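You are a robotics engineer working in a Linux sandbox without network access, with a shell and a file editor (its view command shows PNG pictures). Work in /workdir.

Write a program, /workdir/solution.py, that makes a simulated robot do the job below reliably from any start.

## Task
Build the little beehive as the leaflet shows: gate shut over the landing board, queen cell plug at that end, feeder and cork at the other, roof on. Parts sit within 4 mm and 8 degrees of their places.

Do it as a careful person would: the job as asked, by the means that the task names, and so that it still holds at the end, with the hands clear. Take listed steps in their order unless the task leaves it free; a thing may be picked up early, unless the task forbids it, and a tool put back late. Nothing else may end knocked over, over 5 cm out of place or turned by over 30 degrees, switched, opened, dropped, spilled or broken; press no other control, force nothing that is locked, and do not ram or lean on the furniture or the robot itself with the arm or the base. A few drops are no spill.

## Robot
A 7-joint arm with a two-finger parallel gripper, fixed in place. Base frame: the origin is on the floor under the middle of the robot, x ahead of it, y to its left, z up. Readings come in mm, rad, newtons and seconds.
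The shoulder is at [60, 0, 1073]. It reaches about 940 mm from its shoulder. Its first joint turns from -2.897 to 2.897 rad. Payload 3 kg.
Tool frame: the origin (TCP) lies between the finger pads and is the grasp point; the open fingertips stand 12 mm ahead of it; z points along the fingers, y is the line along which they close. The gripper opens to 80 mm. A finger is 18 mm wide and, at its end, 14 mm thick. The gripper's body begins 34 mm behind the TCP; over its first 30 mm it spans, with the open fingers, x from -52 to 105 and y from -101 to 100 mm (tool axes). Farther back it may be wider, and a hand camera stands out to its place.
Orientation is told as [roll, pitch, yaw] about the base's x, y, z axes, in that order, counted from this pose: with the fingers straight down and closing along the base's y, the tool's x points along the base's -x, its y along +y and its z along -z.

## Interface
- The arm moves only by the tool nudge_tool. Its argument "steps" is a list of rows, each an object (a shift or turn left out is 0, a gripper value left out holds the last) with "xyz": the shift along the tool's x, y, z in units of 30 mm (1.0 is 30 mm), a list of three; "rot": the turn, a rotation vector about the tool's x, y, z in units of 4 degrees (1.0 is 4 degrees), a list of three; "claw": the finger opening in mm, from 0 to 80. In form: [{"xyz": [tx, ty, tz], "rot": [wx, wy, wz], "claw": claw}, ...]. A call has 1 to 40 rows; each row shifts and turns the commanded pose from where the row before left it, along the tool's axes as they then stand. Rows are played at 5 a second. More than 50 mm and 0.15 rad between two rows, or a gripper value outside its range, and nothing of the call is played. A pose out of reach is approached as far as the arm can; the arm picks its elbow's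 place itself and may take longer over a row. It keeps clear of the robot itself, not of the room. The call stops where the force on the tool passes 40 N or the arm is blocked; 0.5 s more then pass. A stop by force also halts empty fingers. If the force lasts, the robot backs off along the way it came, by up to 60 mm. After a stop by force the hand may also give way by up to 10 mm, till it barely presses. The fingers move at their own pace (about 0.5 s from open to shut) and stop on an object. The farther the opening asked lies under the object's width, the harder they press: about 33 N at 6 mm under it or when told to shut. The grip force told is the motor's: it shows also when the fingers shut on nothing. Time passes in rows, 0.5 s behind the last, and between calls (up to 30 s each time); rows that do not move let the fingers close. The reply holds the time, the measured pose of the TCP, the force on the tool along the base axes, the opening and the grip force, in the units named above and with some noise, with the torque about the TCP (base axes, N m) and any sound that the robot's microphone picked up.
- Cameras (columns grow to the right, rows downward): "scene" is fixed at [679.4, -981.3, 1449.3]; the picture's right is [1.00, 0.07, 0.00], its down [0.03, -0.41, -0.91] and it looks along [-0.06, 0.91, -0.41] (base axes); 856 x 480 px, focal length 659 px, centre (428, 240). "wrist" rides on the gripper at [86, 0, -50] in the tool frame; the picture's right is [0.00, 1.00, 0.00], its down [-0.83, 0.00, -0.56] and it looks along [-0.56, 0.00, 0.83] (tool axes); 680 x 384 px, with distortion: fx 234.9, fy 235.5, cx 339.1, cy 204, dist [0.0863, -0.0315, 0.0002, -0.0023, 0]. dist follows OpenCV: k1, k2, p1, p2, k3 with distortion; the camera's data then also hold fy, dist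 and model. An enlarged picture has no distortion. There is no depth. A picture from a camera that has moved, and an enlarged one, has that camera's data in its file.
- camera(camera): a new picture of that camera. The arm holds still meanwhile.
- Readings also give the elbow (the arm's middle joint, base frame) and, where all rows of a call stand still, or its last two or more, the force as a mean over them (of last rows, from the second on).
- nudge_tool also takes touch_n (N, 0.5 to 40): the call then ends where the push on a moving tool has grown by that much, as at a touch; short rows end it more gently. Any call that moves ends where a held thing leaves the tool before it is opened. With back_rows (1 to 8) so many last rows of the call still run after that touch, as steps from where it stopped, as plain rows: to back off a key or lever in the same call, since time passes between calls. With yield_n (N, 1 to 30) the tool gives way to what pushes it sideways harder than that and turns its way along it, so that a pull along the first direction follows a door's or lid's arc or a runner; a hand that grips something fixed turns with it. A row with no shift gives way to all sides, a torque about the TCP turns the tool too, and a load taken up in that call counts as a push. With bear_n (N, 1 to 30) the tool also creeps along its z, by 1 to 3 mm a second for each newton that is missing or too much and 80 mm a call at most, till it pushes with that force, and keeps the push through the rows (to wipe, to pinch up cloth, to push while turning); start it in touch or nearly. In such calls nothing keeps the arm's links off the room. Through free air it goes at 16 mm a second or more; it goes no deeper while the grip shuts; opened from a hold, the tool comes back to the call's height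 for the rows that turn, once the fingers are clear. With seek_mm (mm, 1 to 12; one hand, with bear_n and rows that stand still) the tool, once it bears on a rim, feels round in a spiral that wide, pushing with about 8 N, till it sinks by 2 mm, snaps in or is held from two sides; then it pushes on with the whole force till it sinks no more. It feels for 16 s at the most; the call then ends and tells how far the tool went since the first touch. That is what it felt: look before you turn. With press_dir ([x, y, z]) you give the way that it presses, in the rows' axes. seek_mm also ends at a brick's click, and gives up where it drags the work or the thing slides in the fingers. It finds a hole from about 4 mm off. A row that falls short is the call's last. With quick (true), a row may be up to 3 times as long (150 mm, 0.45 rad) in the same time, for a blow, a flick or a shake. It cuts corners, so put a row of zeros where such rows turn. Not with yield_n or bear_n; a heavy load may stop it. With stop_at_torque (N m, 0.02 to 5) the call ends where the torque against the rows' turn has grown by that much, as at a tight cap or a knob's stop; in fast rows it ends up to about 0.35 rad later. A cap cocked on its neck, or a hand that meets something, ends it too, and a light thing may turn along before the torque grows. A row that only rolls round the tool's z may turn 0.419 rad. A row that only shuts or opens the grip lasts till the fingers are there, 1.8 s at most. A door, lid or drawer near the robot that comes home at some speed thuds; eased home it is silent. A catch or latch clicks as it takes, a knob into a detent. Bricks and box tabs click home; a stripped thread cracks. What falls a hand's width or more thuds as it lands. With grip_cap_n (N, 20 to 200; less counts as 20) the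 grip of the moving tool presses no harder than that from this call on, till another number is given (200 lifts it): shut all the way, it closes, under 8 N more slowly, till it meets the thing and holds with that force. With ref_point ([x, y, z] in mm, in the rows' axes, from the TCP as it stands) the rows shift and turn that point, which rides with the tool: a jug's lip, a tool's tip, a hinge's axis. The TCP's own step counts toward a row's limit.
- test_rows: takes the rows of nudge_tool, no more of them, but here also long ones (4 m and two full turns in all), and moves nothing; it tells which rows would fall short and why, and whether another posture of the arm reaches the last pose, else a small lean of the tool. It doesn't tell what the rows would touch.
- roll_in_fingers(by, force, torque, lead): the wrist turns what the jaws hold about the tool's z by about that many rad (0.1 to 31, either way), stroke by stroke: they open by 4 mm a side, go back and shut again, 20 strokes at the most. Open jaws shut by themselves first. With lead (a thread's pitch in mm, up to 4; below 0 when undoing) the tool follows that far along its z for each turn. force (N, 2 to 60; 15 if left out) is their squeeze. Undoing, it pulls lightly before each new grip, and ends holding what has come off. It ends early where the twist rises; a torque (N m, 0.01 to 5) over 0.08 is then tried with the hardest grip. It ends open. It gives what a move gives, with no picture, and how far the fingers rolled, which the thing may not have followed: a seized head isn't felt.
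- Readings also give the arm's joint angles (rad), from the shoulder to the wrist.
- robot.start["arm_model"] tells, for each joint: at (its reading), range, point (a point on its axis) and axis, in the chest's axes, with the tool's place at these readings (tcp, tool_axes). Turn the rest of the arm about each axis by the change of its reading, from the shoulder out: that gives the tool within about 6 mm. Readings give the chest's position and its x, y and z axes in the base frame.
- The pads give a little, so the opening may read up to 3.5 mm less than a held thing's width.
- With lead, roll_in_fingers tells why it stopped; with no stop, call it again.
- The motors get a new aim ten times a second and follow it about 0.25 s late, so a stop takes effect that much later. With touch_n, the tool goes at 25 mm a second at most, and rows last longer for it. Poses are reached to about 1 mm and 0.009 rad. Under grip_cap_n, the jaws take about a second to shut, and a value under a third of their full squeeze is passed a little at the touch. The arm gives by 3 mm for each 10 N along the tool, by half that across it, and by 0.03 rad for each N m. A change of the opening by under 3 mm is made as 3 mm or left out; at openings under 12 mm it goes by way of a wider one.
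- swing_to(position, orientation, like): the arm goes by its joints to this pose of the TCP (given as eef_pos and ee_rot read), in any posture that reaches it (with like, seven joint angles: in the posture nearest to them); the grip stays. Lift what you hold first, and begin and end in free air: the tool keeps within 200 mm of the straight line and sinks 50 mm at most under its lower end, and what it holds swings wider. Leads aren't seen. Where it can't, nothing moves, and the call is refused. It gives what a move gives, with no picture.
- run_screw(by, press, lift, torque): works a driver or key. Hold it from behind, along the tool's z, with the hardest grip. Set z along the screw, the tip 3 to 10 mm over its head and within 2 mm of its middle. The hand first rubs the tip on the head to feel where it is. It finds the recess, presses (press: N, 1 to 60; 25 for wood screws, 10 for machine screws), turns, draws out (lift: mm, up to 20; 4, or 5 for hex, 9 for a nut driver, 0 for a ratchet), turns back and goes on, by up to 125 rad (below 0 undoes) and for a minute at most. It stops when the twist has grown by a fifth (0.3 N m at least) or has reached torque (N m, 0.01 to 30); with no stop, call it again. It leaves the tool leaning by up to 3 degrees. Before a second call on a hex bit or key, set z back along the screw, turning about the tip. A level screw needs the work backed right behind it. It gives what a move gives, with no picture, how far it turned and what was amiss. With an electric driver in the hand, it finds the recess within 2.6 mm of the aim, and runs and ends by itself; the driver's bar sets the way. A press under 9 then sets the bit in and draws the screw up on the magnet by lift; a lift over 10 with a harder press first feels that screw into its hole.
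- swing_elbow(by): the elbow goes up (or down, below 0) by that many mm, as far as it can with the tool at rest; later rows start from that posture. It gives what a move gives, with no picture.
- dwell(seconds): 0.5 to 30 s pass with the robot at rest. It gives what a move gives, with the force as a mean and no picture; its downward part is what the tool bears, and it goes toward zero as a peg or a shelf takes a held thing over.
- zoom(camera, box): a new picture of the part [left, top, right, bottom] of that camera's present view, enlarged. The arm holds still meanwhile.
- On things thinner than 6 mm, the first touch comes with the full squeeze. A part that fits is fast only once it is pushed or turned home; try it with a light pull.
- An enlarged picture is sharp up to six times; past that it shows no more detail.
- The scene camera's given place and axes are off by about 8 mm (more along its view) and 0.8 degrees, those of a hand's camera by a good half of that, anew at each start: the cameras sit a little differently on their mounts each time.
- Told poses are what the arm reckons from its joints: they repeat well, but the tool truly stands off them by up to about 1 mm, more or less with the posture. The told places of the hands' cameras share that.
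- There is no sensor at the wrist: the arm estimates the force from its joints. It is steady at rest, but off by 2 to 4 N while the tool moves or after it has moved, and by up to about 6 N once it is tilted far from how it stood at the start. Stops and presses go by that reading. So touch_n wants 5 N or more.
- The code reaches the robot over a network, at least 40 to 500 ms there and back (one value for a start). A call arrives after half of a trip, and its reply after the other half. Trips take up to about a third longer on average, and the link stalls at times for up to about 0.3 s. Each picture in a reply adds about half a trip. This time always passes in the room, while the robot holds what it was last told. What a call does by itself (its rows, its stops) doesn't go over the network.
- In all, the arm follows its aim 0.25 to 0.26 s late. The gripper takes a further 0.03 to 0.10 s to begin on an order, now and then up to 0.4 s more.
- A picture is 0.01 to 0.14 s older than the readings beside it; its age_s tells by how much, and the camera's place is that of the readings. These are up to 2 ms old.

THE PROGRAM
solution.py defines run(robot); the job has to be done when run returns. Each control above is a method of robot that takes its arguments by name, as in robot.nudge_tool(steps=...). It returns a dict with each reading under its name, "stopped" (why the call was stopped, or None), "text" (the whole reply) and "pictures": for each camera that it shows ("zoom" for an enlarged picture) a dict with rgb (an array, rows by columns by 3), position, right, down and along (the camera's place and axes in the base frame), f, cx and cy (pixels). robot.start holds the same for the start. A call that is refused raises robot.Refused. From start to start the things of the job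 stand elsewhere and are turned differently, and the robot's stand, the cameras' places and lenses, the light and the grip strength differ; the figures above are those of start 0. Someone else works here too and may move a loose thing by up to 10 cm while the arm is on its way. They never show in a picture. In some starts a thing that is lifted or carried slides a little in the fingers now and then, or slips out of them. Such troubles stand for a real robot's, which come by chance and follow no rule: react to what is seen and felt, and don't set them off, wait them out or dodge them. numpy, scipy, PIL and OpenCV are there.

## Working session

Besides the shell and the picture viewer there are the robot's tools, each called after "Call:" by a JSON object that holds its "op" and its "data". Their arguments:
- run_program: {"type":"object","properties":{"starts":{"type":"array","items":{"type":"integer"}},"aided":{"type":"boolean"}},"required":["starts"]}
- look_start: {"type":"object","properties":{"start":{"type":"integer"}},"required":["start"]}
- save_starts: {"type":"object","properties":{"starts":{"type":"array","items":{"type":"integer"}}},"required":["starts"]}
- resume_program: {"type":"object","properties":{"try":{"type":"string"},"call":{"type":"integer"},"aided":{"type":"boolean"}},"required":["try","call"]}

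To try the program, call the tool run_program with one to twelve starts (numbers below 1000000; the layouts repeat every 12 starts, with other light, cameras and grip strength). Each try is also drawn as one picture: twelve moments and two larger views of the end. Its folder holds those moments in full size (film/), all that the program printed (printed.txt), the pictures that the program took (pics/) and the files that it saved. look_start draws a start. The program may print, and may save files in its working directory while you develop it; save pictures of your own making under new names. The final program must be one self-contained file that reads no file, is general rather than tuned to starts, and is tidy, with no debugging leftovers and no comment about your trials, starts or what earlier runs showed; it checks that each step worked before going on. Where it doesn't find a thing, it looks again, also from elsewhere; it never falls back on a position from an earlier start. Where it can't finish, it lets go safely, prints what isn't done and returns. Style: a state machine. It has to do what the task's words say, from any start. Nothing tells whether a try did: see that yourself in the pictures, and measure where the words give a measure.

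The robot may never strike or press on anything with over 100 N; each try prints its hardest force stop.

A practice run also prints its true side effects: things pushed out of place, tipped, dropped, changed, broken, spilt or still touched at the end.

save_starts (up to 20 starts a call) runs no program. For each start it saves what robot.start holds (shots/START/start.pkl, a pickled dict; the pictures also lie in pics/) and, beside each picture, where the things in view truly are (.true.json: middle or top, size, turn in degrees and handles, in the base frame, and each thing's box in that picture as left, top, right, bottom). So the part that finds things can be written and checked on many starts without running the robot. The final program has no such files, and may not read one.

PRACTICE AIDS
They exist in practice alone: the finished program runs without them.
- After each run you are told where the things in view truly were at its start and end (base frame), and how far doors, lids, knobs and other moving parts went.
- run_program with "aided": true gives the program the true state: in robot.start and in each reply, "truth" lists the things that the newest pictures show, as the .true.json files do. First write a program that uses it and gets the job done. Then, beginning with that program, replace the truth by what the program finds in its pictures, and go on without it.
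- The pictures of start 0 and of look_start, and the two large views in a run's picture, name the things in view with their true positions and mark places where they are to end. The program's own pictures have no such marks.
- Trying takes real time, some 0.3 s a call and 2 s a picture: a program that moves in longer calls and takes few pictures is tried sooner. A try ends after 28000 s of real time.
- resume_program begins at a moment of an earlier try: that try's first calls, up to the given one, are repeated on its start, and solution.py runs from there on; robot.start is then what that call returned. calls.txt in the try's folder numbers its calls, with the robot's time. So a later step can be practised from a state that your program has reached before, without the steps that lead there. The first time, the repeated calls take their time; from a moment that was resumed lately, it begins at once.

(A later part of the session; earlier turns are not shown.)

```bash
cd /workdir && cat src/30_arm.py
```

```text
# ---------------------------------------------------------------- the arm

DOWN = turn("y", 180)
UPPER_ARM, FOREARM, WRIST_OFFSET, HAND_LENGTH, LINK_RADIUS = 326.6, 392.8, 88.0, 207.0, 62.0
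FOREARM_SKEW, STRUT_OFFSET, CLOSEST_WRIST = 0.212, 70.0, 290.0
FINGERTIP = 12.0
MAX_ROWS = 40


class Setback(Exception):
    """A step did not work out and has to be begun again."""


def tool_pose(reply):
    return shift(*reply["eef_pos"]) @ twist(
        np.r_[0, 0, 0, Rotation.from_euler("xyz", reply["ee_rot"]).as_rotvec()]) @ DOWN


def rows_through(start, poses):
    rows = []
    for a, b in zip([start] + poses, poses):
        step = untwist(inv(a) @ b)
        rows.append({"xyz": (step[:3] / 30).tolist(), "rot": (np.degrees(step[3:]) / 4).tolist()})
    return rows


def divide(start, poses, step, angle=7.5):
    """The way through the poses in steps no longer than given."""
    way = []
    for a, b in zip([start] + poses, poses):
        distance, rotation = apart(a, b)
        count = int(np.ceil(max(distance / step, rotation / angle) - 1e-6))
        way += [blend(a, b, (k + 1) / count) for k in range(count)]
    return way or poses[-1:]


class Arm:
    """Moves the tool through poses in the base frame and keeps the latest readings."""

    def __init__(self, robot):
        self.robot = robot
        self.shoulder = np.add(robot.start["chest position"], robot.start["arm_model"]["point"][0])
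        self.note(robot.start)
        self.aim = self.pose

    def note(self, reply):
        self.pose = tool_pose(reply)
        self.gap = reply["finger_gap"]
        self.force = np.array(reply["ft_force"])
        self.joints, self.elbow = np.array(reply["joint angles"]), np.array(reply["elbow"])
        self.stopped = reply["stopped"]

    def follow(self, way, rest=0, **options):
        """Plays one row for each pose; tells whether the tool got to the last."""
        way = way + way[-1:] * rest
        for first in range(0, len(way), MAX_ROWS):
            part = way[first:first + MAX_ROWS]
            start = self.aim
            self.note(self.robot.nudge_tool(steps=rows_through(start, part), **options))
            distance, rotation = apart(self.pose, part[-1])
            if self.stopped or distance > 5 or rotation > 2:
                nearest = min(divide(start, part, 0.25 if self.stopped else 50, 1),
                              key=lambda pose: np.linalg.norm(pose[:3, 3] - self.pose[:3, 3]))
                log("  off", self.polar(part[-1]), six(inv(part[-1]) @ self.pose), np.round(self.leeway(part[-1])), self.joints)
                distance, rotation = apart(self.pose, nearest)
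                self.aim = nearest if self.stopped and distance < 1.5 and rotation < 1 else self.pose
                return False
            self.aim = part[-1]
        return True

    def move(self, *poses, speed=150, rest=0, **options):
        """Goes straight from pose to pose."""
        return self.follow(divide(self.aim, list(poses), speed / 5), rest, **options)

    def go(self, *poses, **options):
        """A move that has to arrive."""
        if not self.move(*poses, **options):
            raise Setback(f"the arm did not arrive ({self.stopped or 'out of reach'})")

    def feel(self, pose, force=6, speed=20):
        """Goes straight towards the pose until something is touched."""
        length = apart(self.aim, pose)[0]
        near = blend(self.aim, pose, max(0, 1 - 9 / max(length, 1)))
        way = divide(self.aim, [near], speed / 5) if length > 9 else []
        return self.follow(way + divide(near, [pose], 1.5), touch_n=force)

    def fingers(self, opening, **options):
        self.note(self.robot.nudge_tool(steps=[{"claw": float(np.clip(opening, 0, 80))}], **options))

    def raise_elbow(self):
        """Brings the elbow back up if it has drifted to the side."""
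        if np.linalg.norm(self.elbow - self.shoulder - self.posture(self.pose)[1]) > 35:
            log("  elbow", self.joints, (self.elbow - self.shoulder - self.posture(self.pose)[1]).round())
            self.note(self.robot.swing_elbow(by=300))
            log("  elbow", self.joints, (self.elbow - self.shoulder - self.posture(self.pose)[1]).round())

    def untwine(self):
        """Takes the arm, by its joints, out of a twisted posture; the tool must be high over everything."""
        bearing, _, height, *_ = self.polar(self.pose)
        pose = self.from_polar([bearing, 560, height, 0, 0, 45])
        orientation = Rotation.from_matrix((pose @ DOWN)[:3, :3]).as_euler("xyz")
        self.note(self.robot.swing_to(position=pose[:3, 3].tolist(), orientation=orientation.tolist(),
                                      like=[np.radians(bearing), 0.1, 0, 2, 0, 1.1, -0.8]))
        self.aim = self.pose

    def posture(self, pose):
        """The wrist and the elbow, seen from the shoulder, and the axes of the forearm and of the wrist's hinge."""
        axis = pose[:3, 2]
        flange = pose[:3, 3] - HAND_LENGTH * axis - self.shoulder
        hinge = unit(cross(UP, flange))
        for _ in range(3):
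            wrist = flange - WRIST_OFFSET * unit(cross(axis, hinge))
            length, left = np.linalg.norm(wrist), unit(cross(UP, wrist))
            slope = np.arccos(min(1, (FOREARM ** 2 + length ** 2 - UPPER_ARM ** 2) / (2 * FOREARM * length)))
            link, forearm = ((np.cos(angle) * wrist + np.sin(angle) * cross(left, wrist)) / length
                             for angle in (slope, slope + FOREARM_SKEW))
            hinge = cross(forearm, axis)
            hinge = unit(hinge + (0.1 + max(0, -hinge @ left)) * left)
        return wrist, wrist - FOREARM * link, forearm, hinge

    def leeway(self, pose):
        """How far the arm is, in mm or degrees, from being stretched, from being cramped and from its last joint's stops."""
        wrist, _, forearm, hinge = self.posture(pose)
        axis, left, length = pose[:3, 2], unit(cross(UP, wrist)), np.linalg.norm(wrist)
        bend = np.degrees(np.arctan2(cross(forearm, axis) @ left, forearm @ axis))
        cramp = min(length - CLOSEST_WRIST, bend + 18, 12 + 1.5 * max(bend, 0) - np.degrees(abs(np.arcsin(axis @ left))))
        roll = self.polar(pose)[5]
        roll += (np.degrees(np.arctan2(pose[:3, 0] @ -hinge, pose[:3, 1] @ hinge)) - roll + 180) % 360 - 180
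        return UPPER_ARM + FOREARM - length, cramp, 164 - abs(roll - 45)

    def links(self, pose):
        """Points along the middle of the forearm and of the strut on its left side."""
        wrist, elbow, forearm, hinge = self.posture(pose)
        strut = wrist + STRUT_OFFSET * hinge
        return self.shoulder + np.vstack([np.linspace(wrist, elbow, 10), np.linspace(strut, strut - 150 * forearm, 5)])

    def polar(self, pose):
        """Bearing, radius, height, the lean in the frame of that bearing, and the roll about the tool."""
        offset = pose[:3, 3] - self.shoulder
        bearing = heading(offset)
        local = turn("z", -bearing) @ pose
        axis = cross(-UP, local[:3, 2])
        lean = unit(axis) * np.radians(angle_between(-UP, local[:3, 2]))
        roll = heading((inv(twist(np.r_[0, 0, 0, lean])) @ local @ DOWN)[:3, 0])
        return np.array([bearing, np.hypot(*offset[:2]), pose[2, 3], lean[0], lean[1], (roll + 135) % 360 - 135])

    def from_polar(self, values):
        bearing, radius, height, lean_x, lean_y, roll = values
        return (shift(*self.shoulder[:2]) @ turn("z", bearing) @ shift(radius, 0, height)
                @ twist([0, 0, 0, lean_x, lean_y, 0]) @ turn("z", roll) @ DOWN)

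    def within_reach(self, pose, spare=12):
        """The pose, moved towards the robot or away from it as far as it has to be."""
        values = self.polar(pose)
        while self.leeway(self.from_polar(values))[1] < 0 and values[1] < 700:
            values[1] += 10
        while self.leeway(self.from_polar(values))[0] < spare and values[1] > 300:
            values[1] -= 5
        return self.from_polar(values)

    def arc(self, start, goal):
        """Poses on a way round the shoulder that keeps the last joint within its range."""
        a, b = self.polar(start), self.polar(goal)
        change = b - a
        length = np.linalg.norm([np.radians(change[0]) * (a[1] + b[1]) / 2, change[1], change[2]])
        count = int(np.ceil(max(length / 130, abs(change[5]) / 35, np.linalg.norm(change[3:5]) / 0.4, 1e-6)))
        return [self.within_reach(self.from_polar(a + change * k / count), 6) for k in range(1, count)] + [goal]

    def can_follow(self, poses):
        """Asks the robot whether it would reach the poses, one after the other."""
        try:
            reply = self.robot.test_rows(steps=rows_through(self.aim, poses[:MAX_ROWS]))
        except self.robot.Refused:
            return False
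        return "would fall short" not in reply
```

```bash
cd /workdir && cat src/80_build.py
```

```text
# ---------------------------------------------------------------- the leaflet's steps


@dataclasses.dataclass
class Step:
    """A part and its place: on the hive, between its side walls, or on an earlier step's part.

    Where the fingers have no room at that place, the part is let go a little aside.
    """
    name: str
    kind: str
    on: str
    place: np.ndarray
    berth: dict
    aside: np.ndarray = dataclasses.field(default_factory=shift)


WALL = dict(stops=(148, 132), tolerance=(0.55, 0.55))
HUNG = dict(stops=(110, 15), opening=3.4, room=-1.5, force=5)
LOOSE = dict(tolerance=(0.7, 0.7), opening=4.4, room=-0.5, force=5)
PEG = dict(stops=(50, 14), tolerance=(0.25, 0.25), force=8)
STEPS = [
    Step("first side wall", "side", "hive", shift(66, 0, FLOOR_TOP) @ turn("z", 90), WALL),
    Step("second side wall", "side", "hive", shift(-66, 0, FLOOR_TOP) @ turn("z", 90), WALL),
    Step("entrance wall", "entrance", "hive", shift(0, -74, FLOOR_TOP), WALL),
    Step("blue wall", "blue", "hive", shift(0, 74, FLOOR_TOP), WALL),
    Step("gate", "gate", "entrance wall", shift(y=-8.65), dict(tolerance=(0.4, 1.2), drop=True, room=0.5, force=5, slant=-0.14),
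         shift(0, -1.2, 85) @ turn("x", 3.7) @ shift(z=-85)),
    Step("first frame", "frame", "walls", shift(0, -45, 38), dict(LOOSE, stops=(100, 8)), shift(0, 14.5, 10)),
    Step("second frame", "frame", "walls", shift(0, -15, 38), HUNG),
    Step("third frame", "frame", "walls", shift(0, 15, 38), HUNG),
    Step("feeder", "feeder", "walls", shift(0, 45, 38), dict(LOOSE, stops=(95, 8), drop=True), shift(0, -11, 17.5)),
    Step("first cover", "cover", "walls", shift(0, -29.9, 116), dict(LOOSE, stops=(55, 8), drop=True), shift(0, 17, 4.5)),
    Step("second cover", "cover", "walls", shift(0, 29.3, 116), dict(LOOSE, stops=(40, 8), drop=True),
         shift(0, 0.6, 23) @ turn("x", 14)),
    Step("queen cell plug", "plug", "first cover", shift(z=16), PEG),
    Step("cork", "cork", "second cover", shift(z=16), PEG),
    Step("roof", "roof", "hive", shift(z=128), dict(stops=(50,))),
]

# How parts are apt to come to rest short of their places.
HITCHES = {
    "gate": [shift(z=height) for height in (10, 20, 30, 40)],
    "first frame": [shift(0, 14.5, 10)],
    "feeder": [shift(0, -11, 10)],
    "first cover": [shift(y=17)],
    "second cover": [shift(0, y + 28 * side, 8) @ turn("x", -18 * side) @ shift(0, -28 * side, -8) for y, side in ((-4, 1), (3, -1))],
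    "queen cell plug": [shift(z=height) for height in (4, 9)],
    "cork": [shift(z=height) for height in (4, 9)],
}

IN_HAND = spread(1.0, 0.35, 1.0, 0.35, 1.2, 0.35)
SLID_IN_HAND = spread(6, 0.4, 6, 0.4, 8, 0.4)
SEARCH_PATTERN = [(0, 0), (0.7, 0), (-0.7, 0), (0, 0.7), (0, -0.7), (1.3, 0), (-1.3, 0), (0, 1.3), (0, -1.3)]
MOST_SETBACKS = 8


def misplacement(body, pose, goal):
    """How far the body's middle is from where the goal has it, and by how many degrees it is turned."""
    offset = apply(inv(goal) @ pose, body.shape.middle) - body.shape.middle
    if SYMMETRY.get(body.kind) is ALL_ROUND:
        return offset, angle_between(pose[:3, 2], goal[:3, 2])
    return offset, min(apart(pose, goal @ turn("z", yaw))[1] for yaw in SYMMETRY.get(body.kind, (0, 180)))


class Builder:
    """The state machine.  Each state is a method that returns the next one."""

    def __init__(self, robot):
        self.scene = Scene(robot)
        self.arm, self.planner = self.scene.arm, Planner(self.scene)
        self.built = {}
        self.step = self.part = self.hold = self.grip = self.berth = None
        self.hand_views = []
        self.setbacks = self.moves = 0

    def run(self, state=None):
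        state = state or self.survey
        while state:
            try:
                log("STATE", state.__name__, self.step and self.step.name)
                state = state()
            except (Setback, self.arm.robot.Refused) as trouble:
                log("SETBACK", trouble)
                self.setbacks += 1
                self.trouble = str(trouble)
                state = None if state == self.give_up else self.recover if self.setbacks <= MOST_SETBACKS else self.give_up

    # -- where things belong

    @property
    def hive(self):
        return self.scene.one("hive")

    def seat(self, step):
        """The body that the step's part goes onto, and the part's pose in that body's frame."""
        if step.on == "walls":
            first, second = (apply(inv(self.hive.pose) @ self.built[name].pose, 95 * UP)
                             for name in ("first side wall", "second side wall"))
            return self.hive, shift(*(first + second)[:2] / 2) @ turn("z", heading(first - second)) @ step.place
        return self.built.get(step.on, self.hive), step.place

    def berths(self):
        """Where the part may be let go.  The gate's foot is led along its wall into the rails, where it slides home."""
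        step, part = self.step, self.part
        anchor, place = self.seat(step)
        upright = (part.pose[2, 2] > 0.9) if not part.held else (abs(part.pose[2, 2]) > 0.93)
        if part.kind == "gate":
            place = inv(self.hive.pose) @ anchor.pose @ place @ step.aside
            return [Berth(self.hive, raised(place, height), (135 - height, 61 - height), price=height, **step.berth)
                    for height in (45, 46.3, 47.5)]
        if part.kind in PEGS and not upright:
            return Berth(anchor, raised(place, 4.5), (45, 24), (0.35, 0.35), drop=True, opening=6, room=1).turns(range(0, 360, 15))
        return Berth(anchor, place @ step.aside, **step.berth).turns(SYMMETRY.get(part.kind, (0, 180)))

    # -- states

    def survey(self):
        self.scene.survey()
        return self.choose

    def choose(self):
        """Takes the leaflet's next step and the nearest loose part for it."""
        checkpoint(self)
        self.step = next((step for step in STEPS if step.name not in self.built), None)
        self.part, self.setbacks, self.moves = None, 0, 0
        return self.locate if self.step else self.finish

    def locate(self):
        """Makes sure that a part for the step is known; one that may lie in many ways gets a close look."""
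        scene, kind = self.scene, self.step.kind
        if self.part is None:
            loose = [body for body in scene.every(kind) if body not in self.built.values()]
            if not loose:
                self.arm.fingers(80)
                scene.take_stock(scene.sweep(turned=-6 if self.setbacks % 2 else 4))
                raise Setback(f"the {self.step.name} was not in sight")
            self.part = min(loose, key=self.effort)
        if kind in ("gate", *PEGS):
            self.arm.fingers(80)
            views = scene.views_of(self.part, (-45, 45), 200, 35)
            self.sight(self.part, views)
        return self.plan

    def effort(self, body):
        """Orders loose parts of one kind: those that can be gripped as they lie first, then the nearer."""
        blocked = all(self.planner.pick_cost(body, body.pose, hold) == np.inf for hold in HOLDS[body.kind])
        return blocked, np.linalg.norm(body.middle - self.arm.shoulder)

    def plan(self):
        self.moves += 1
        if self.moves > 12:
            raise Setback(f"the {self.step.name} does not get to its place")
        route = self.planner.route(self.part, self.berths(), self.part.kind != "roof")
        if route:
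            self.hold, self.berth = route
            log("  route hold", six(self.hold.approach), "tool polar", self.arm.polar(self.part.pose @ self.hold.approach),
                "berth", self.berth.anchor and self.berth.anchor.kind, self.arm.polar(self.berth.pose @ self.hold.pose))
            return self.grasp
        if self.part.kind in ("roof", "cover") or (self.part.kind in ("gate", *PEGS) and self.part.pose[2, 1] > 0.9):
            return self.drag
        raise Setback(f"there is no grip on the {self.step.name}")

    def sight(self, body, views, distance=3, angle=3):
        """Fits a resting body to new pictures, as it rested before or as it may have tilted."""
        before, lean = body.pose, LEANS.get(body.kind, 0.1)
        if body.kind not in RACKED:
            body.put(self.scene.rested(body))
        fit_either(body, views, self.scene.bodies, spread(distance, distance, 0.4, *[min(lean, 0.7)] * 2, angle),
                   spread(distance, distance, 2.5, *[max(lean, 2)] * 2, angle), 0.18)
        merit = merit_of(body, views, self.scene.bodies)
        log("  sight", body.kind, round(merit, 2), six(inv(before) @ body.pose))
        overlay(views[-1], self.scene.bodies, "sight_" + body.kind)
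        if merit < FOUND:
            body.put(before)
            raise Setback(f"the {body.kind} is not where it was")

    def grasp(self):
        """Looks at the part once more from just above it, grips it and lifts it."""
        scene, arm, part, hold = self.scene, self.arm, self.part, self.hold
        arm.fingers(hold.opening)
        scene.travel(standoff(part.pose @ hold.approach))
        for _ in range(3):
            before = part.pose
            self.sight(part, [scene.shoot(part)])
            if max(apart(before, part.pose)) < 3:
                break
            if self.planner.pick_cost(part, part.pose, hold) == np.inf:
                return self.plan
            arm.go(standoff(part.pose @ hold.approach), rest=1)
        tool = part.pose @ hold.approach
        arm.go(standoff(tool, 28))
        if not arm.feel(tool, 8, 25):
            arm.move(standoff(tool))
            raise Setback(f"the fingers met something at the {self.step.name}")
        arm.fingers(0)
        log("  gap", arm.gap)
        if not -4.5 < arm.gap - hold.width < 2.5:
            arm.fingers(hold.opening)
            arm.move(standoff(tool))
            raise Setback(f"the fingers missed the {self.step.name}")
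        self.hive.riders = [body for body in self.hive.riders if body is not part]
        self.grip = part.pose = inv(hold.pose)
        self.hand_views = []
        part.held = True
        arm.go(raised(tool, 35), speed=60)
        return self.carry

    def still_held(self):
        if self.arm.gap < self.hold.width - 6:
            self.part.pose, self.part.held = self.arm.pose @ self.part.pose, False
            raise Setback(f"the {self.step.name} slipped out of the fingers")

    def tool_for(self, height, offset=(0, 0)):
        return self.berth.over(height) @ shift(*offset) @ inv(self.part.pose)

    def carry(self):
        self.still_held()
        self.scene.travel(self.tool_for(self.berth.stops[0]))
        return self.insert

    def sight_in_hand(self, view):
        """Fits the held part to the picture, as it was gripped or as it may have slid since."""
        part, bodies = self.part, self.scene.bodies
        part.pose = self.grip
        if fit_either(part, [view], bodies, IN_HAND, SLID_IN_HAND):
            log("  SLID")
            self.grip, self.hand_views = part.pose, []
        self.hand_views = self.hand_views[:2] + [view]
        settle({part: IN_HAND}, self.hand_views, bodies)
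        return edge_share(part, [view], bodies)

    def line_up(self, height, offset):
        """Brings the held part over its berth, by pictures that show both."""
        scene, part, berth = self.scene, self.part, self.berth
        for share in (1, 0.8, 0.6, 0.6, 0.6):
            self.arm.go(blend(self.arm.aim, self.tool_for(height, offset), share), speed=90, rest=1)
            self.still_held()
            if part.kind == "roof":
                return
            mouth = Body(part.kind, raised(berth.pose, berth.stops[-1] - 10))
            view = scene.shoot(part, mouth, margin=30)
            last = height == berth.stops[-1]
            merit = 0 if last and berth.slant else self.sight_in_hand(view)
            moved, seen = np.zeros(6), 0
            if berth.anchor:
                start = berth.anchor.pose
                seen = fit(berth.anchor, [view], scene.bodies, on_table(1.5, 0.7))
                moved = six(inv(start) @ berth.anchor.pose)
            error = inv(self.tool_for(height, offset) @ part.pose) @ view.tool @ part.pose
            points = part.shape.points[part.shape.points[:, 2] < part.shape.low[2] + 5] if berth.anchor else part.shape.points
            miss = abs(apply(error, points) - points)[:, :2].max(0)
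            log("  line", round(height), "miss", miss, six(error), "merit %.2f" % merit, "grip", six(part.pose @ self.hold.pose), "anchor %.2f" % seen, moved[[0, 1, 5]])
            overlay(view, scene.bodies, "line_" + part.kind)
            if (miss < np.minimum(np.multiply(berth.tolerance, 1 if last else 4), 2)).all():
                return

    def insert(self):
        """Lines the part up and feels its way down; where it catches, tries again a little to the side."""
        arm, berth = self.arm, self.berth
        for height in berth.stops[:-1]:
            self.line_up(height, (0, 0))
        for offset in SEARCH_PATTERN if berth.anchor else SEARCH_PATTERN[:1]:
            self.line_up(berth.stops[-1], offset)
            start = arm.aim
            end = raised(start, self.tool_for(0 if berth.drop else -3)[2, 3] - start[2, 3])
            for force in (berth.force, berth.force + 5):
                arm.feel(end, force, 25)
                self.still_held()
                height = arm.pose[2, 3] - self.tool_for(0)[2, 3]
                log("  down", offset, "height %.1f" % height, arm.force)
                if height < 2.5:
                    return self.release
                if height > berth.stops[-1] - 8:
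                    break
            arm.go(start, speed=60)
        if not berth.anchor:
            self.planner.uneven.append(berth.pose)
        raise Setback(f"the {self.step.name} does not go in")

    def release(self):
        arm, part, berth = self.arm, self.part, self.berth
        arm.fingers(self.hold.width + berth.opening)
        part.pose, part.held = berth.pose, False
        arm.go(raised(arm.aim, 25), speed=50)
        arm.go(self.arm.within_reach(raised(arm.aim, 45), 4), rest=1)
        return self.check if berth.anchor else self.locate

    def measure(self):
        """Looks at the part on the hive from two sides; tells how far it is from its place."""
        scene, part, hive = self.scene, self.part, self.hive
        self.arm.fingers(80)
        roll = self.arm.polar(self.arm.aim)[5]
        rolls = (np.clip(roll, -80, 170), np.clip(roll, -80, 170) + (75 if roll < 45 else -75))
        views = []
        for roll in rolls:
            scene.travel(scene.viewpoint(part.middle, roll, 220, 8))
            views.append(scene.shoot(part, hive if part.shape.radius > 40 else part, margin=10 if part.shape.radius > 40 else 60))
        anchor, place = self.seat(self.step)
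        guesses = [part.pose] + [anchor.pose @ place @ hitch for hitch in (shift(), *HITCHES.get(self.step.name, ()))]
        part.pose = guesses[1]
        before = hive.pose
        seen = fit(hive, views, scene.bodies, on_table(2, 1))
        results = []
        for guess in guesses:
            part.pose = hive.pose @ inv(before) @ guess
            fit_either(part, views, scene.bodies, spread(1.5, 1.5, 1.5, 0.3, 0.3, 1), spread(2, 2, 3, 3, 3, 2))
            results.append((merit_of(part, views, scene.bodies), part.pose))
        merit, part.pose = max(results, key=lambda result: result[0])
        anchor, place = self.seat(self.step)
        offset, angle = misplacement(part, part.pose, anchor.pose @ place)
        log("  measure hive %.2f" % seen, six(inv(before) @ hive.pose)[[0, 1, 5]], np.round([m for m, _ in results], 2), offset, round(angle, 1))
        for k, view in enumerate(views):
            overlay(view, scene.bodies, "check%d_%s" % (k, part.kind))
        if merit < 0.5:
            raise Setback(f"the {self.step.name} is not at its place")
        return offset, angle

    def check(self):
        """Accepts the step, or chooses how to set the part right."""
        offset, angle = self.measure()
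        leeway = 1.4 if self.moves > 2 else 1
        if np.linalg.norm(offset) < 2.6 * leeway and angle < 4.5 * leeway:
            self.built[self.step.name] = self.part
            self.hive.riders.append(self.part)
            return self.choose
        self.moves += 1
        if self.moves > 12:
            raise Setback(f"the {self.step.name} does not get to its place")
        if self.step.on == "walls" and np.linalg.norm(offset) < 30:
            return self.shove
        if np.linalg.norm(offset[:2]) < 4 and angle < 8 and self.part.kind in ("gate", *PEGS):
            return self.press
        return self.locate

    def shove(self):
        """Pushes a part along the side walls, with the sides of the open fingers, until it is home."""
        scene, arm, part = self.scene, self.arm, self.part
        anchor, place = self.seat(self.step)
        goal = anchor.pose @ place
        points = apply(inv(goal) @ part.pose, part.shape.cloud)
        way = -np.sign(apply(inv(goal) @ part.pose, part.shape.middle)[1])
        tips = (135.5 if self.step.name == "second cover" else 126) - place[2, 3]
        points = points[(points[:, 2] > tips) & (abs(points[:, 0]) < 45)]
        if not len(points):
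            return self.locate
        start = (points[:, 1] * way).min() - 13
        end = (apply(np.eye(4), part.shape.points)[:, 1] * way).min() - 9 + 0.7
        tools = [[goal @ shift(0, y * way, tips + FINGERTIP) @ turn("z", yaw) @ DOWN for y in (start, end, end - 4)] for yaw in ACROSS]
        start, end, back = min(tools, key=lambda poses: self.planner.strain(poses[0]))
        arm.fingers(44)
        scene.travel(raised(start, 50))
        scene.shoot(part)
        arm.go(raised(start, 22))
        if arm.feel(start, 6, 25):
            arm.feel(end, 10, 12)
            log("  shoved", arm.force, six(inv(end) @ arm.pose))
            arm.move(back, speed=30)
        arm.go(raised(arm.aim, 60))
        return self.check

    def press(self):
        """Presses a part home with the shut fingers."""
        scene, arm, part = self.scene, self.arm, self.part
        anchor, place = self.seat(self.step)
        point, end = (apply(pose, [0, -11 if part.kind == "gate" else 0, part.shape.high[2]]) for pose in (part.pose, anchor.pose @ place))
        yaws = ACROSS if part.kind == "gate" else ALL_ROUND
        tools = [shift(*point + FINGERTIP * UP) @ turn("z", heading(self.hive.pose[:3, 0]) + yaw) @ DOWN for yaw in yaws]
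        tool = min(tools, key=lambda pose: self.planner.strain(pose) - scene.room_for(hand_shape(0), raised(pose, -8), [part]) / 5)
        arm.fingers(0)
        scene.travel(raised(tool, 45))
        arm.go(raised(tool, 6))
        arm.feel(raised(tool, end[2] - point[2] - 12), 10 if part.kind == "gate" else 25, 15)
        log("  pressed", arm.force, six(inv(tool) @ arm.pose))
        arm.go(raised(tool, 60))
        return self.check

    def drag(self):
        """Draws a flat part that is out of reach, or too near to others, over the table by its top."""
        scene, arm, part = self.scene, self.arm, self.part
        choices = (self.planner.dragging(part, stroke) for stroke in self.planner.slides(part, self.berths()))
        tool, stroke = next(filter(None, choices), (None, None))
        if tool is None:
            raise Setback(f"there is no grip on the {self.step.name}")
        log("  drag", arm.polar(tool), stroke)
        arm.fingers(0)
        scene.travel(standoff(tool, 40))
        before = part.pose
        self.sight(part, [scene.shoot(part)])
        if max(apart(before, part.pose)) > 8:
            return self.plan
        arm.go(raised(tool, 8))
        arm.feel(raised(tool, -6), 5, 15)
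        down = (inv(arm.aim)[:3, :3] @ -UP).tolist()
        arm.follow([arm.aim] * 4 + divide(arm.aim, [shift(*stroke) @ arm.aim], 6), bear_n=7 if part.kind in PEGS else 10, press_dir=down)
        arm.aim = arm.pose
        arm.move(raised(arm.aim, 20))
        arm.move(standoff(arm.aim, 50))
        start = part.pose
        part.pose = shift(*stroke * (0.5 if part.kind in PEGS else 0.85)) @ part.pose
        arm.fingers(80)
        self.sight(part, scene.views_of(part, (0,), 240, 40), 10, 5)
        log("  dragged", (part.pose - start)[:3, 3], six(inv(start) @ part.pose)[3:])
        return self.plan

    def recover(self):
        """Gets the hand clear and finds the part anew."""
        scene, arm, part = self.scene, self.arm, self.part
        if scene.load:
            self.still_held()
            arm.move(scene.lifted(arm.aim, CRUISE), speed=60)
            self.berth = self.planner.reroute(part, self.hold.width, self.berths())
            if not self.berth:
                raise Setback(f"there is no place to set the {self.step.name} down")
            return self.carry
        arm.move(arm.within_reach(scene.lifted(arm.aim, CRUISE), 4), speed=100)
        if abs(arm.joints[2]) > 1:
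            arm.move(scene.lifted(arm.aim, CRUISE + 170))
            arm.untwine()
        if not self.step:
            return self.survey
        if part:
            scene.refind(part)
            log("  refound", part.middle, part.pose[:3, 2])
        return self.locate

    def finish(self):
        self.arm.move(self.arm.within_reach(self.scene.lifted(self.arm.aim, CRUISE + 80)))
        print("The hive is built.")

    def give_up(self):
        print("Not done:", ", ".join(step.name for step in STEPS if step.name not in self.built), "-", self.trouble)


def run(robot):
    Builder(robot).run()
```

```bash
cd /workdir && cat src/40_vision.py src/50_search.py
```

```text
# ---------------------------------------------------------------- pictures

PIXEL_CENTRE = 0.5


def camera_pose(picture):
    left, _, right = np.linalg.svd(np.c_[picture["right"], picture["down"], picture["along"]])
    pose = shift(*picture["position"])
    pose[:3, :3] = left @ right
    return pose


class Camera:
    """The wrist camera: where it is told to sit on the tool, and how it truly stands off that."""

    def __init__(self, robot, arm):
        self.robot, self.arm = robot, arm
        self.lens = robot.start["pictures"]["wrist"]
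        self.size = np.array(self.lens["rgb"].shape[1::-1], float)
        self.seat = inv(arm.pose) @ camera_pose(self.lens)
        self.seats = [untwist(self.seat)]
        self.error = np.eye(4)
        self.table_tone = np.zeros(3)

    def shoot(self, points=None):
        """An enlarged picture round the points, or of nearly all that is in view."""
        low, high = np.array([70.0, 20.0]), self.size - (70, 56)
        if points is not None:
            local = apply(inv(self.arm.aim @ self.seat @ self.error), points)
            spots = local[:, :2] / np.maximum(local[:, 2:], 10) * self.lens["f"] + (self.lens["cx"], self.lens["cy"])
            low, high = (np.clip(corner, (70, 5), self.size - (70, 40)) for corner in (spots.min(0), spots.max(0)))
        half = self.size / 2 * np.clip(((high - low) / self.size).max() * 1.08, 0.25, 0.9)
        middle = np.clip((low + high) / 2, half + 0.5, self.size - half - 0.5)
        reply = self.robot.zoom(camera="wrist", box=np.r_[middle - half, middle + half].tolist())
        view = View(reply["pictures"]["zoom"], self, self.arm.gap)
        if len(self.seats) < 14:
            self.seats.append(untwist(inv(self.arm.pose) @ view.told))
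            self.seat = twist(np.mean(self.seats, axis=0))
        self.arm.aim = view.tool
        return view


class View:
    """One picture with its camera."""

    def __init__(self, picture, camera, gap):
        self.camera, self.hand = camera, blind_shape(round(gap))
        self.told = camera_pose(picture)
        self.focal = picture["f"]
        self.centre = np.array([picture["cx"], picture["cy"]]) - PIXEL_CENTRE
        self.image = cv2.GaussianBlur(picture["rgb"].astype(np.float32), (0, 0), 0.7)
        self.size = np.array(self.image.shape[1::-1])
        self.paintings = {}

    def tones(self):
        """The picture's tones, about as sharp as a chart can hold."""
        return tone(cv2.GaussianBlur(self.image, (0, 0), self.focal / 500))

    def mask(self, bodies):
        """White where the picture shows neither the fingers nor the bodies, else black."""
        mask = np.full(self.image.shape[:2], 255, np.uint8)
        for shape, pose in [(self.hand, self.tool)] + [(body.shape, body.pose_in(self)) for body in bodies]:
            for solid in shape.solids:
                corners = apply(pose, [(x, y, z) for x, y in solid.outline for z in (solid.bottom, solid.top)])
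                if apply(inv(self.pose), corners)[:, 2].min() > 5:
                    cv2.fillConvexPoly(mask, cv2.convexHull(self.project(corners)[0].astype(np.int32)), 0)
        return mask

    def painted(self, paint):
        if paint not in self.paintings:
            self.paintings[paint] = np.uint8(255 * likeness(self.tones - np.float32(self.camera.table_tone), paint))
        return self.paintings[paint]

    @property
    def pose(self):
        return self.told @ self.camera.error

    @property
    def tool(self):
        return self.told @ inv(self.camera.seat)

    def project(self, points):
        """The points' pixels, and whether they lie in the picture."""
        local = apply(inv(self.pose), points)
        spots = local[..., :2] / np.maximum(local[..., 2:], 1) * self.focal + self.centre
        return spots, (local[..., 2] > 15) & (spots > 3).all(-1) & (spots < self.size - 4).all(-1)

    def shows(self, points, bodies):
        """Which points lie in the picture and are hidden neither by the hand nor by the bodies."""
        seen = self.project(points)[1]
        for shape, pose in [(self.hand, self.tool)] + [(body.shape, body.pose_in(self)) for body in bodies]:
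            if seen.any():
                back = inv(pose)
                seen[seen] = ~shape.hides(apply(back, points[seen]), apply(back, self.pose[:3, 3]))
        return seen

    def sample(self, spots):
        spots = np.asarray(spots, np.float32)
        return cv2.remap(self.image, spots[..., 0], spots[..., 1], cv2.INTER_CUBIC, borderMode=cv2.BORDER_REPLICATE)


class Body:
    """A thing in the room.  While it is held, its pose is told in the tool frame."""

    def __init__(self, kind, pose):
        self.kind, self.shape, self.pose = kind, SHAPES[kind], pose
        self.held = False
        self.riders = []

    @property
    def middle(self):
        return apply(self.pose, self.shape.middle)

    @property
    def pivot(self):
        return shift() if self.held else shift(*self.middle)

    def base_in(self, view):
        return view.tool if self.held else np.eye(4)

    def pose_in(self, view):
        return self.base_in(view) @ self.pose

    def put(self, pose):
        """Gives the body a new pose and takes along what is built onto it."""
        change = pose @ inv(self.pose)
        for body in [self, *self.riders]:
            body.pose = twist(untwist(change @ body.pose))

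    def adjust(self, six):
        self.put(self.pivot @ twist(six) @ inv(self.pivot) @ self.pose)

# ---------------------------------------------------------------- fitting models to pictures

PROFILE_STEP = 0.5


def spread(x, y, z, about_x, about_y, about_z):
    """How unsure a pose is, in mm and degrees."""
    return np.r_[x, y, z, np.radians([about_x, about_y, about_z])]


def on_table(distance, angle):
    return spread(distance, distance, 0.2, 0.02, 0.02, angle)


class Outline:
    """The edges that a body should show in a view, and the contrast that is found across them."""

    def __init__(self, body, view, others):
        self.body, self.view = body, view
        pose = body.pose_in(view)
        seen = body.shape.facing(apply(inv(pose), view.pose[:3, 3]))
        seen[seen] = view.shows(apply(pose, body.shape.points[seen]), {body, *others})
        self.points, self.tangents = body.shape.points[seen], body.shape.tangents[seen]
        spots, ahead = self.spots(), self.spots(0.5)
        clear = np.linalg.norm(ahead - spots, axis=1) > 0.12 * view.focal / self.local()[:, 2]
        self.points, self.tangents = self.points[clear], self.tangents[clear]

    def local(self):
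        return apply(inv(self.view.pose) @ self.body.pose_in(self.view), self.points)

    def spots(self, along=0.0):
        return self.view.project(apply(self.body.pose_in(self.view), self.points + along * self.tangents))[0]

    def scan(self, reach):
        """Reads the picture across every edge point, so many pixels to both sides."""
        self.start = self.spots()
        along = unit(self.spots(0.5) - self.start)
        self.across = np.c_[-along[:, 1], along[:, 0]]
        steps = np.arange(-np.ceil(reach) - 1, np.ceil(reach) + 1.1, PROFILE_STEP)
        line = self.start[:, None] + steps[:, None] * self.across[:, None]
        left, middle, right = (self.view.sample(line + side * along[:, None]) for side in (-1.2, 0, 1.2))
        mean = (left + middle + right) / 3
        self.steps = steps[1:-1]
        self.slope = np.linalg.norm(mean[:, 2:] - mean[:, :-2], axis=2)
        skew = np.linalg.norm(left - right, axis=2)[:, 1:-1] / 2.4
        contrast = np.maximum(self.slope - 1.2 * skew, 0) / (mean[:, 1:-1].mean(2) + 40)
        peaks = (self.slope >= np.roll(self.slope, 1, 1)) & (self.slope > np.roll(self.slope, -1, 1))
        peaks[:, [0, -1]] = False
        self.strength = np.where(peaks, contrast ** 2 / (contrast ** 2 + 0.035 ** 2), 0).astype(np.float32)

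    def offsets(self, width):
        """How far across each point the likeliest edge lies, and how much it counts."""
        now = ((self.spots() - self.start) * self.across).sum(1)
        merit = self.strength * np.exp(-0.5 * ((self.steps - now[:, None]) / width) ** 2)
        rows, best = np.arange(len(now)), np.clip(merit.argmax(1), 1, len(self.steps) - 2)
        before, peak, after = (self.slope[rows, best + k] for k in (-1, 0, 1))
        fine = np.clip((before - after) / np.minimum(before - 2 * peak + after, -1e-6), -1, 1) * PROFILE_STEP / 2
        return self.steps[best] + fine - now, self.strength[rows, best]

    def rates(self, mover):
        """How the points move across their edges with the mover's pose and with the camera's."""
        local = self.local()
        pull = np.c_[self.across, -(self.across * local[:, :2]).sum(1) / local[:, 2]] * self.view.focal / local[:, 2:]
        to_pivot = inv(mover.base_in(self.view) @ mover.pivot) @ self.view.pose
        turned = pull @ to_pivot[:3, :3].T
        return np.c_[turned, np.cross(apply(to_pivot, local), turned)], -np.c_[pull, np.cross(local, pull)]


def outlines_of(body, views, others):
    group = [body, *body.riders]
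    lines = [Outline(member, view, [*others, *group]) for member in group for view in views]
    return [line for line in lines if len(line.points) >= 8]


def feel_out(body, views, others, doubt):
    """Tries many poses round the body's present one and moves it to the one with most edges."""
    lines = outlines_of(body, views, others)
    if not lines:
        return
    for line in lines:
        line.scan(1)
    rates = np.vstack([line.rates(body)[0] for line in lines]) * doubt
    reach = np.clip(2.5 * np.quantile(np.linalg.norm(rates, axis=1), 0.9), 4, 70)
    for line in lines:
        line.scan(reach)
    random = np.random.default_rng(0)
    picks = random.permutation(len(rates))[:350]
    strength, rates = np.vstack([line.strength for line in lines])[picks], rates[picks].astype(np.float32)
    strength[:, [0, -1]] = 0
    tries, width = np.vstack([np.zeros(6), random.normal(size=(4000, 6))]), 0.3
    for _ in range(6):
        blur = max(0.8, width * reach / 8) / PROFILE_STEP
        soft = cv2.GaussianBlur(strength, (0, 1), blur) * blur * np.sqrt(2 * np.pi)
        columns = (tries.astype(np.float32) @ rates.T / PROFILE_STEP + soft.shape[1] / 2).astype(int)
        found = np.minimum(soft, 1)[np.arange(len(rates)), np.clip(columns, 0, soft.shape[1] - 1)]
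        best = tries[np.argsort(0.004 * (tries ** 2).sum(1) - found.mean(1))[:40]]
        tries, width = np.vstack([best, np.repeat(best, 25, 0) + width * random.normal(size=(1000, 6))]), width * 0.6
    body.adjust(best[0] * doubt)


def settle(doubts, views, others, camera_doubt=None):
    """Least squares on the nearest edges for the poses of the bodies and, if asked, for the camera's seat."""
    bodies, camera = list(doubts), views[0].camera
    scales = np.concatenate(list(doubts.values()) + [np.zeros(6) if camera_doubt is None else camera_doubt])
    total = np.zeros(len(scales))
    for widths in ((2.0, 1.5, 1.2), (1.0, 0.8, 0.8)):
        lines = [(body, line) for body in bodies for line in outlines_of(body, views, [*others, *bodies])]
        for _, line in lines:
            line.scan(3 * widths[0])
        for width in widths:
            matrix, vector = np.eye(len(scales)), -total
            for body, line in lines:
                offsets, weights = line.offsets(width)
                weights = weights / (1 + (offsets / (0.6 * width)) ** 2) * 2
                first = 6 * bodies.index(body)
                rates = np.zeros((len(offsets), len(scales)))
                rates[:, first:first + 6], rates[:, -6:] = line.rates(body)
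                rates *= scales
                matrix, vector = matrix + rates.T @ (rates * weights[:, None]), vector + rates.T @ (offsets * weights)
            step = np.linalg.solve(matrix, vector)
            total = total + step
            for body, six in zip(bodies, (step * scales).reshape(-1, 6)):
                body.adjust(six)
            camera.error = camera.error @ twist((step * scales)[-6:])


def edge_share(body, views, others):
    """The share of the body's edges that the pictures have where they should be."""
    found = []
    for line in outlines_of(body, views, others):
        line.scan(3)
        offsets, weights = line.offsets(1.0)
        found.append(weights * np.exp(-0.5 * (offsets / 0.9) ** 2))
    return float(np.concatenate(found).mean()) if found else 0.0


def fit(body, views, others, doubt):
    """Moves the body to where the pictures show it; tells how well it fits there."""
    feel_out(body, views, others, doubt)
    settle({body: doubt}, views, others)
    return edge_share(body, views, others)


def fit_either(body, views, others, narrow, wide, margin=0.07):
    """Fits the body within the narrow doubt, unless the wide one does better by the margin; tells whether it did."""
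    start = body.pose
    share, pose = fit(body, views, others, narrow), body.pose
    body.put(start)
    if fit(body, views, others, wide) > share + margin:
        return True
    body.put(pose)
    return False


# ---------------------------------------------------------------- searching the table

CELL, LAYER = 2.5, 6.0

# Tones of upward faces relative to the table's (redness, yellowness, brightness) and how much they vary.
PAINTS = {
    "table": ((0.0, 0.0, -0.1), (0.08, 0.12, 0.35)),
    "pine": ((-0.10, -0.01, 0.44), (0.05, 0.07, 0.25)),
    "oak": ((0.01, 0.14, 0.26), (0.05, 0.08, 0.2)),
    "teak": ((0.08, 0.04, -0.21), (0.08, 0.1, 0.3)),
    "cork": ((0.0, 0.04, 0.46), (0.05, 0.07, 0.3)),
    "amber": ((-0.03, 0.98, 0.17), (0.1, 0.4, 0.6)),
    "cell": ((0.03, 0.28, 0.23), (0.07, 0.14, 0.35)),
    "metal": ((-0.22, -0.29, 0.45), (0.09, 0.11, 0.7)),
    "green": ((-0.66, -0.17, 0.02), (0.17, 0.15, 0.6)),
    "blue": ((-0.66, -0.68, 0.07), (0.17, 0.17, 0.6)),
    "red": ((0.56, -0.14, -0.32), (0.2, 0.15, 0.6)),
    "rust": ((0.42, -0.08, -0.3), (0.2, 0.15, 0.6)),
    "yellow": ((-0.06, 0.72, 0.25), (0.1, 0.25, 0.6)),
    "wax": ((-0.1, 0.45, 0.3), (0.1, 0.2, 0.5)),
}


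def tone(rgb):
    """Redness and yellowness, largely free of shading, and brightness."""
    red, green, blue = np.moveaxis(np.log(np.maximum(rgb, 0) + 4), -1, 0)
    light = (red + green + blue) / 3
    return np.stack([red - green + 0.15 * light, green - blue + 0.15 * light, light], -1)


def likeness(tones, paint):
    middle, width = np.float32(PAINTS[paint])
    return np.exp(-0.5 * (((tones - middle) / width) ** 2).sum(-1))


def paint_share(body, views, others):
    """How much of the body's skin has the right colour in the pictures."""
    found = []
    for view in views:
        pose = body.pose_in(view)
        points, normals = apply(pose, body.shape.skin), body.shape.normals @ pose[:3, :3].T
        seen = (unit(view.pose[:3, 3] - points) * normals).sum(1) > 0.25
        seen[seen] = view.shows(points[seen], {body, *others})
        if seen.any():
            tones = tone(view.sample(view.project(points[seen])[0][None])[0]) - view.camera.table_tone
            tones[:, 2] += 0.5 * (1 - normals[seen, 2])
            found += [likeness(tones[body.shape.paints[seen] == paint], paint) for paint in set(body.shape.paints)]
    return float(np.concatenate(found).mean()) if found else 0.0


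@functools.lru_cache(None)
def stencil(kind, way):
    """What shows of a resting thing from straight above: its edges, its skin and the table round it."""
    shape, rest = SHAPES[kind], RESTS[kind][way]
    eye = apply(inv(rest), 5000 * UP)
    edges = shape.facing(eye) & ~shape.hides(shape.points, eye) & (abs(shape.tangents @ rest[2, :3]) < 0.95)
    skin = (shape.normals @ rest[2, :3] > 0.4) & ~shape.hides(shape.skin, eye)
    picks = []
    for shown, points, count in ((edges, shape.points, 56), (skin, shape.skin, 32)):
        shown = np.flatnonzero(shown & (apply(rest, points)[:, 2] < POST_TOP + 5))
        picks.append(np.random.default_rng(0).permutation(shown)[:count])
    centre = shift(*-apply(rest, shape.middle)[:2]) @ rest
    low, high = apply(centre, shape.points).min(0)[:2] - 9, apply(centre, shape.points).max(0)[:2] + 9
    ring = [(*low + (high - low) * np.array(share) / 4, 0) for share in itertools.product(range(5), repeat=2)
            if {0, 4} & set(share)]
    return (centre, apply(centre, shape.points[picks[0]]), shape.tangents[picks[0]] @ rest[:3, :3].T,
            np.vstack([apply(centre, shape.skin[picks[1]]), ring]), [*shape.paints[picks[1]], *["table"] * len(ring)])


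class Chart:
    """What several views show on level planes over a square of the table, but for the known bodies."""

    def __init__(self, views, known, middle, half, table):
        self.views, self.table = views, table
        self.masks = [cv2.erode(view.mask(known), np.ones((5, 5))) for view in views]
        self.corner, self.count = np.array(middle[:2]) - half, int(2 * half / CELL)
        self.maps = {}

    def warp(self, view, image, height):
        plane = inv(view.pose) @ shift(*self.corner, self.table + height)
        lens = np.array([[view.focal, 0, view.centre[0]], [0, view.focal, view.centre[1]], [0, 0, 1]])
        matrix = lens @ (plane[:3, [0, 1, 3]] * (CELL, CELL, 1))
        return cv2.warpPerspective(image, matrix, (self.count, self.count), flags=cv2.INTER_LINEAR | cv2.WARP_INVERSE_MAP)

    def mean(self, level, draw):
        """The mean over the views of what draw makes of each."""
        masks = [self.warp(view, mask, level * LAYER) == 255 for view, mask in zip(self.views, self.masks)]
        count = np.sum(masks, axis=0, dtype=np.float32) + 0.7
        return sum(draw(view) * mask for view, mask in zip(self.views, masks)) / count

    def painted(self, level, paint):
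        if (level, paint) not in self.maps:
            self.maps[level, paint] = self.mean(
                level, lambda view: np.float32(self.warp(view, view.painted(paint), level * LAYER)) / 255)
        return self.maps[level, paint]

    def edges(self, level):
        """The strength of edges, as two maps for the cosine and the sine of twice their normal's heading."""
        def draw(view):
            flat = self.warp(view, view.tones, level * LAYER)
            dx, dy = (cv2.Sobel(flat, -1, *order, scale=0.125) for order in ((1, 0), (0, 1)))
            xx, yy, xy = (cv2.transform(a * b, np.ones((1, 3))) for a, b in ((dx, dx), (dy, dy), (dx, dy)))
            return np.array([xx - yy, 2 * xy]) / (xx + yy + 0.05 ** 2)

        if (level, "edges") not in self.maps:
            self.maps[level, "edges"] = [cv2.GaussianBlur(part, (0, 0), 0.8) for part in self.mean(level, draw)]
        return self.maps[level, "edges"]

    def add(self, total, image, offset, weight):
        x, y = np.round(offset[:2] / CELL).astype(int)
        if max(abs(x), abs(y)) < self.count:
            rows, columns = (slice(max(0, -k), self.count - max(0, k)) for k in (y, x))
            total[rows, columns] += np.float32(weight) * image[rows.start + y:rows.stop + y, columns.start + x:columns.stop + x]

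    def candidates(self, kind, way, count):
        """The likeliest poses of a thing that rests in this way."""
        centre, edges, tangents, skin, paints = stencil(kind, way)
        best, best_yaw = np.full((2, self.count, self.count), -9, np.float32)
        steps = int(np.clip(np.linalg.norm(edges[:, :2], axis=1).max() * 0.8, 24, 90))
        for yaw in np.arange(steps) * 360 / steps:
            total = np.zeros_like(best)
            for point, tangent in zip(apply(turn("z", yaw), edges), tangents):
                double = np.radians(2 * (heading(tangent) + yaw + 90))
                for image, weight in zip(self.edges(round(point[2] / LAYER)), (np.cos(double), np.sin(double))):
                    self.add(total, image, point, weight / len(edges))
            for point, paint in zip(apply(turn("z", yaw), skin), paints):
                self.add(total, self.painted(round(point[2] / LAYER), paint), point, 1.2 / len(skin))
            best_yaw[total > best], best = yaw, np.maximum(best, total)
        for _ in range(count):
            y, x = np.unravel_index(best.argmax(), best.shape)
            yield shift(*self.corner + np.array([x, y]) * CELL, self.table) @ turn("z", best_yaw[y, x]) @ centre
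            cv2.circle(best, (int(x), int(y)), 5 if kind in SMALL else 8, -9, -1)


def merit_of(body, views, others):
    """How well edges and colours bear the body's pose out: about 1 if they do, under 0.5 if not."""
    others = [other for other in others if other is not body and other not in body.riders]
    shown = max([view.shows(apply(body.pose_in(view), body.shape.points), others).sum() for view in views] + [0])
    enough = min(0.35 * len(body.shape.points), 120)
    paint = paint_share(body, views, others)
    vivid = min(1, paint / 0.3) if body.kind == "plug" else 1
    return (edge_share(body, views, others) + 0.5 * paint) * min(1, shown / enough) * vivid


def best_views(body, views, others, count):
    """The views that show most of the body."""
    points = apply(body.pose, body.shape.points[::5])
    worth = [view.shows(points, others).mean() * view.focal / np.linalg.norm(view.pose[:3, 3] - body.middle)
             for view in views]
    return [views[k] for k in np.argsort(worth)[::-1][:count] if worth[k] > 0.1 * max(worth)]


def guesses(kind, chart, others, count):
    """Poses worth trying: in the holders that the thing belongs in, and wherever the chart suggests."""
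    for other in others:
        if other.kind == "block" and kind in PEGS:
            yield from (other.pose @ shift(30 * side, 0, BLOCK_TOP) for side in SIGNS)
        if {other.kind, kind} == {"gate", "stand"} and other.pose[2, 2] > 0.9:
            yield from (levelled(other.pose) @ turn("z", yaw) for yaw in (0, 180))
        for slot, yaw in itertools.product(RACKS.get(kind, {}).get(other.kind, ()), (0, 180)):
            yield levelled(other.pose) @ turn("z", yaw) @ shift(y=-slot)
    for way in range(0 if kind in RACKS else len(RESTS[kind])):
        for pose in chart.candidates(kind, way, count + (5 if kind in SMALL else 2)):
            yield pose
            if kind in ("gate", *PEGS):
                middle = shift(*apply(pose, SHAPES[kind].middle))
                yield middle @ turn("z", 180) @ inv(middle) @ pose


def search(kind, chart, others, count=1):
    """The things of this kind that fit the chart's views best, each with its merit."""
    tried = []
    for pose in guesses(kind, chart, others, count):
        body = Body(kind, pose)
        views = best_views(body, chart.views, others, 4)
        if not views:
            continue
        fit(body, views, others, spread(4, 4, 1.5, *[LEANS.get(kind, 0.1)] * 2, 4))
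        rise = apply(body.pose, body.shape.points)[:, 2].min() - apply(pose, body.shape.points)[:, 2].min()
        gaps = {other: separation(body.shape, body.pose, other.shape, other.pose, 12) for other in others}
        if all(gap > -4 for other, gap in gaps.items() if other.kind != "block"):
            on_easel = any(gap < 12 for other, gap in gaps.items() if other.kind == "easel" and kind == "gate")
            tried.append((merit_of(body, views, others) - 0.06 * max(0, abs(rise) - 2.5) - 0.35 * on_easel, body))
    found = []
    for merit, body in sorted(tried, key=lambda pair: -pair[0]):
        if all(np.linalg.norm(body.middle - other.middle) > 40 for _, other in found):
            found.append((merit, body))
    return found[:count]


def face_rails(wall, views, others):
    """Turns the entrance wall's model round if the rails show on its plain face."""
    spots = np.array([(22 * a, -5.6, z) for a in SIGNS for z in (30, 37, 44, 51)])
    yellow = []
    for side in SIGNS:
        points, found = apply(wall.pose, spots * (1, side, 1)), [0.35]
        plain = Body("blue", wall.pose)
        for view in views:
            seen = view.shows(points, [plain, *(body for body in others if body is not wall)])
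            if seen.any():
                tones = tone(view.sample(view.project(points[seen])[0][None])[0]) - view.camera.table_tone
                found += list(tones[:, 1])
        yellow.append(np.mean(found))
    if yellow[0] > yellow[1]:
        wall.pose = wall.pose @ turn("z", 180)
```

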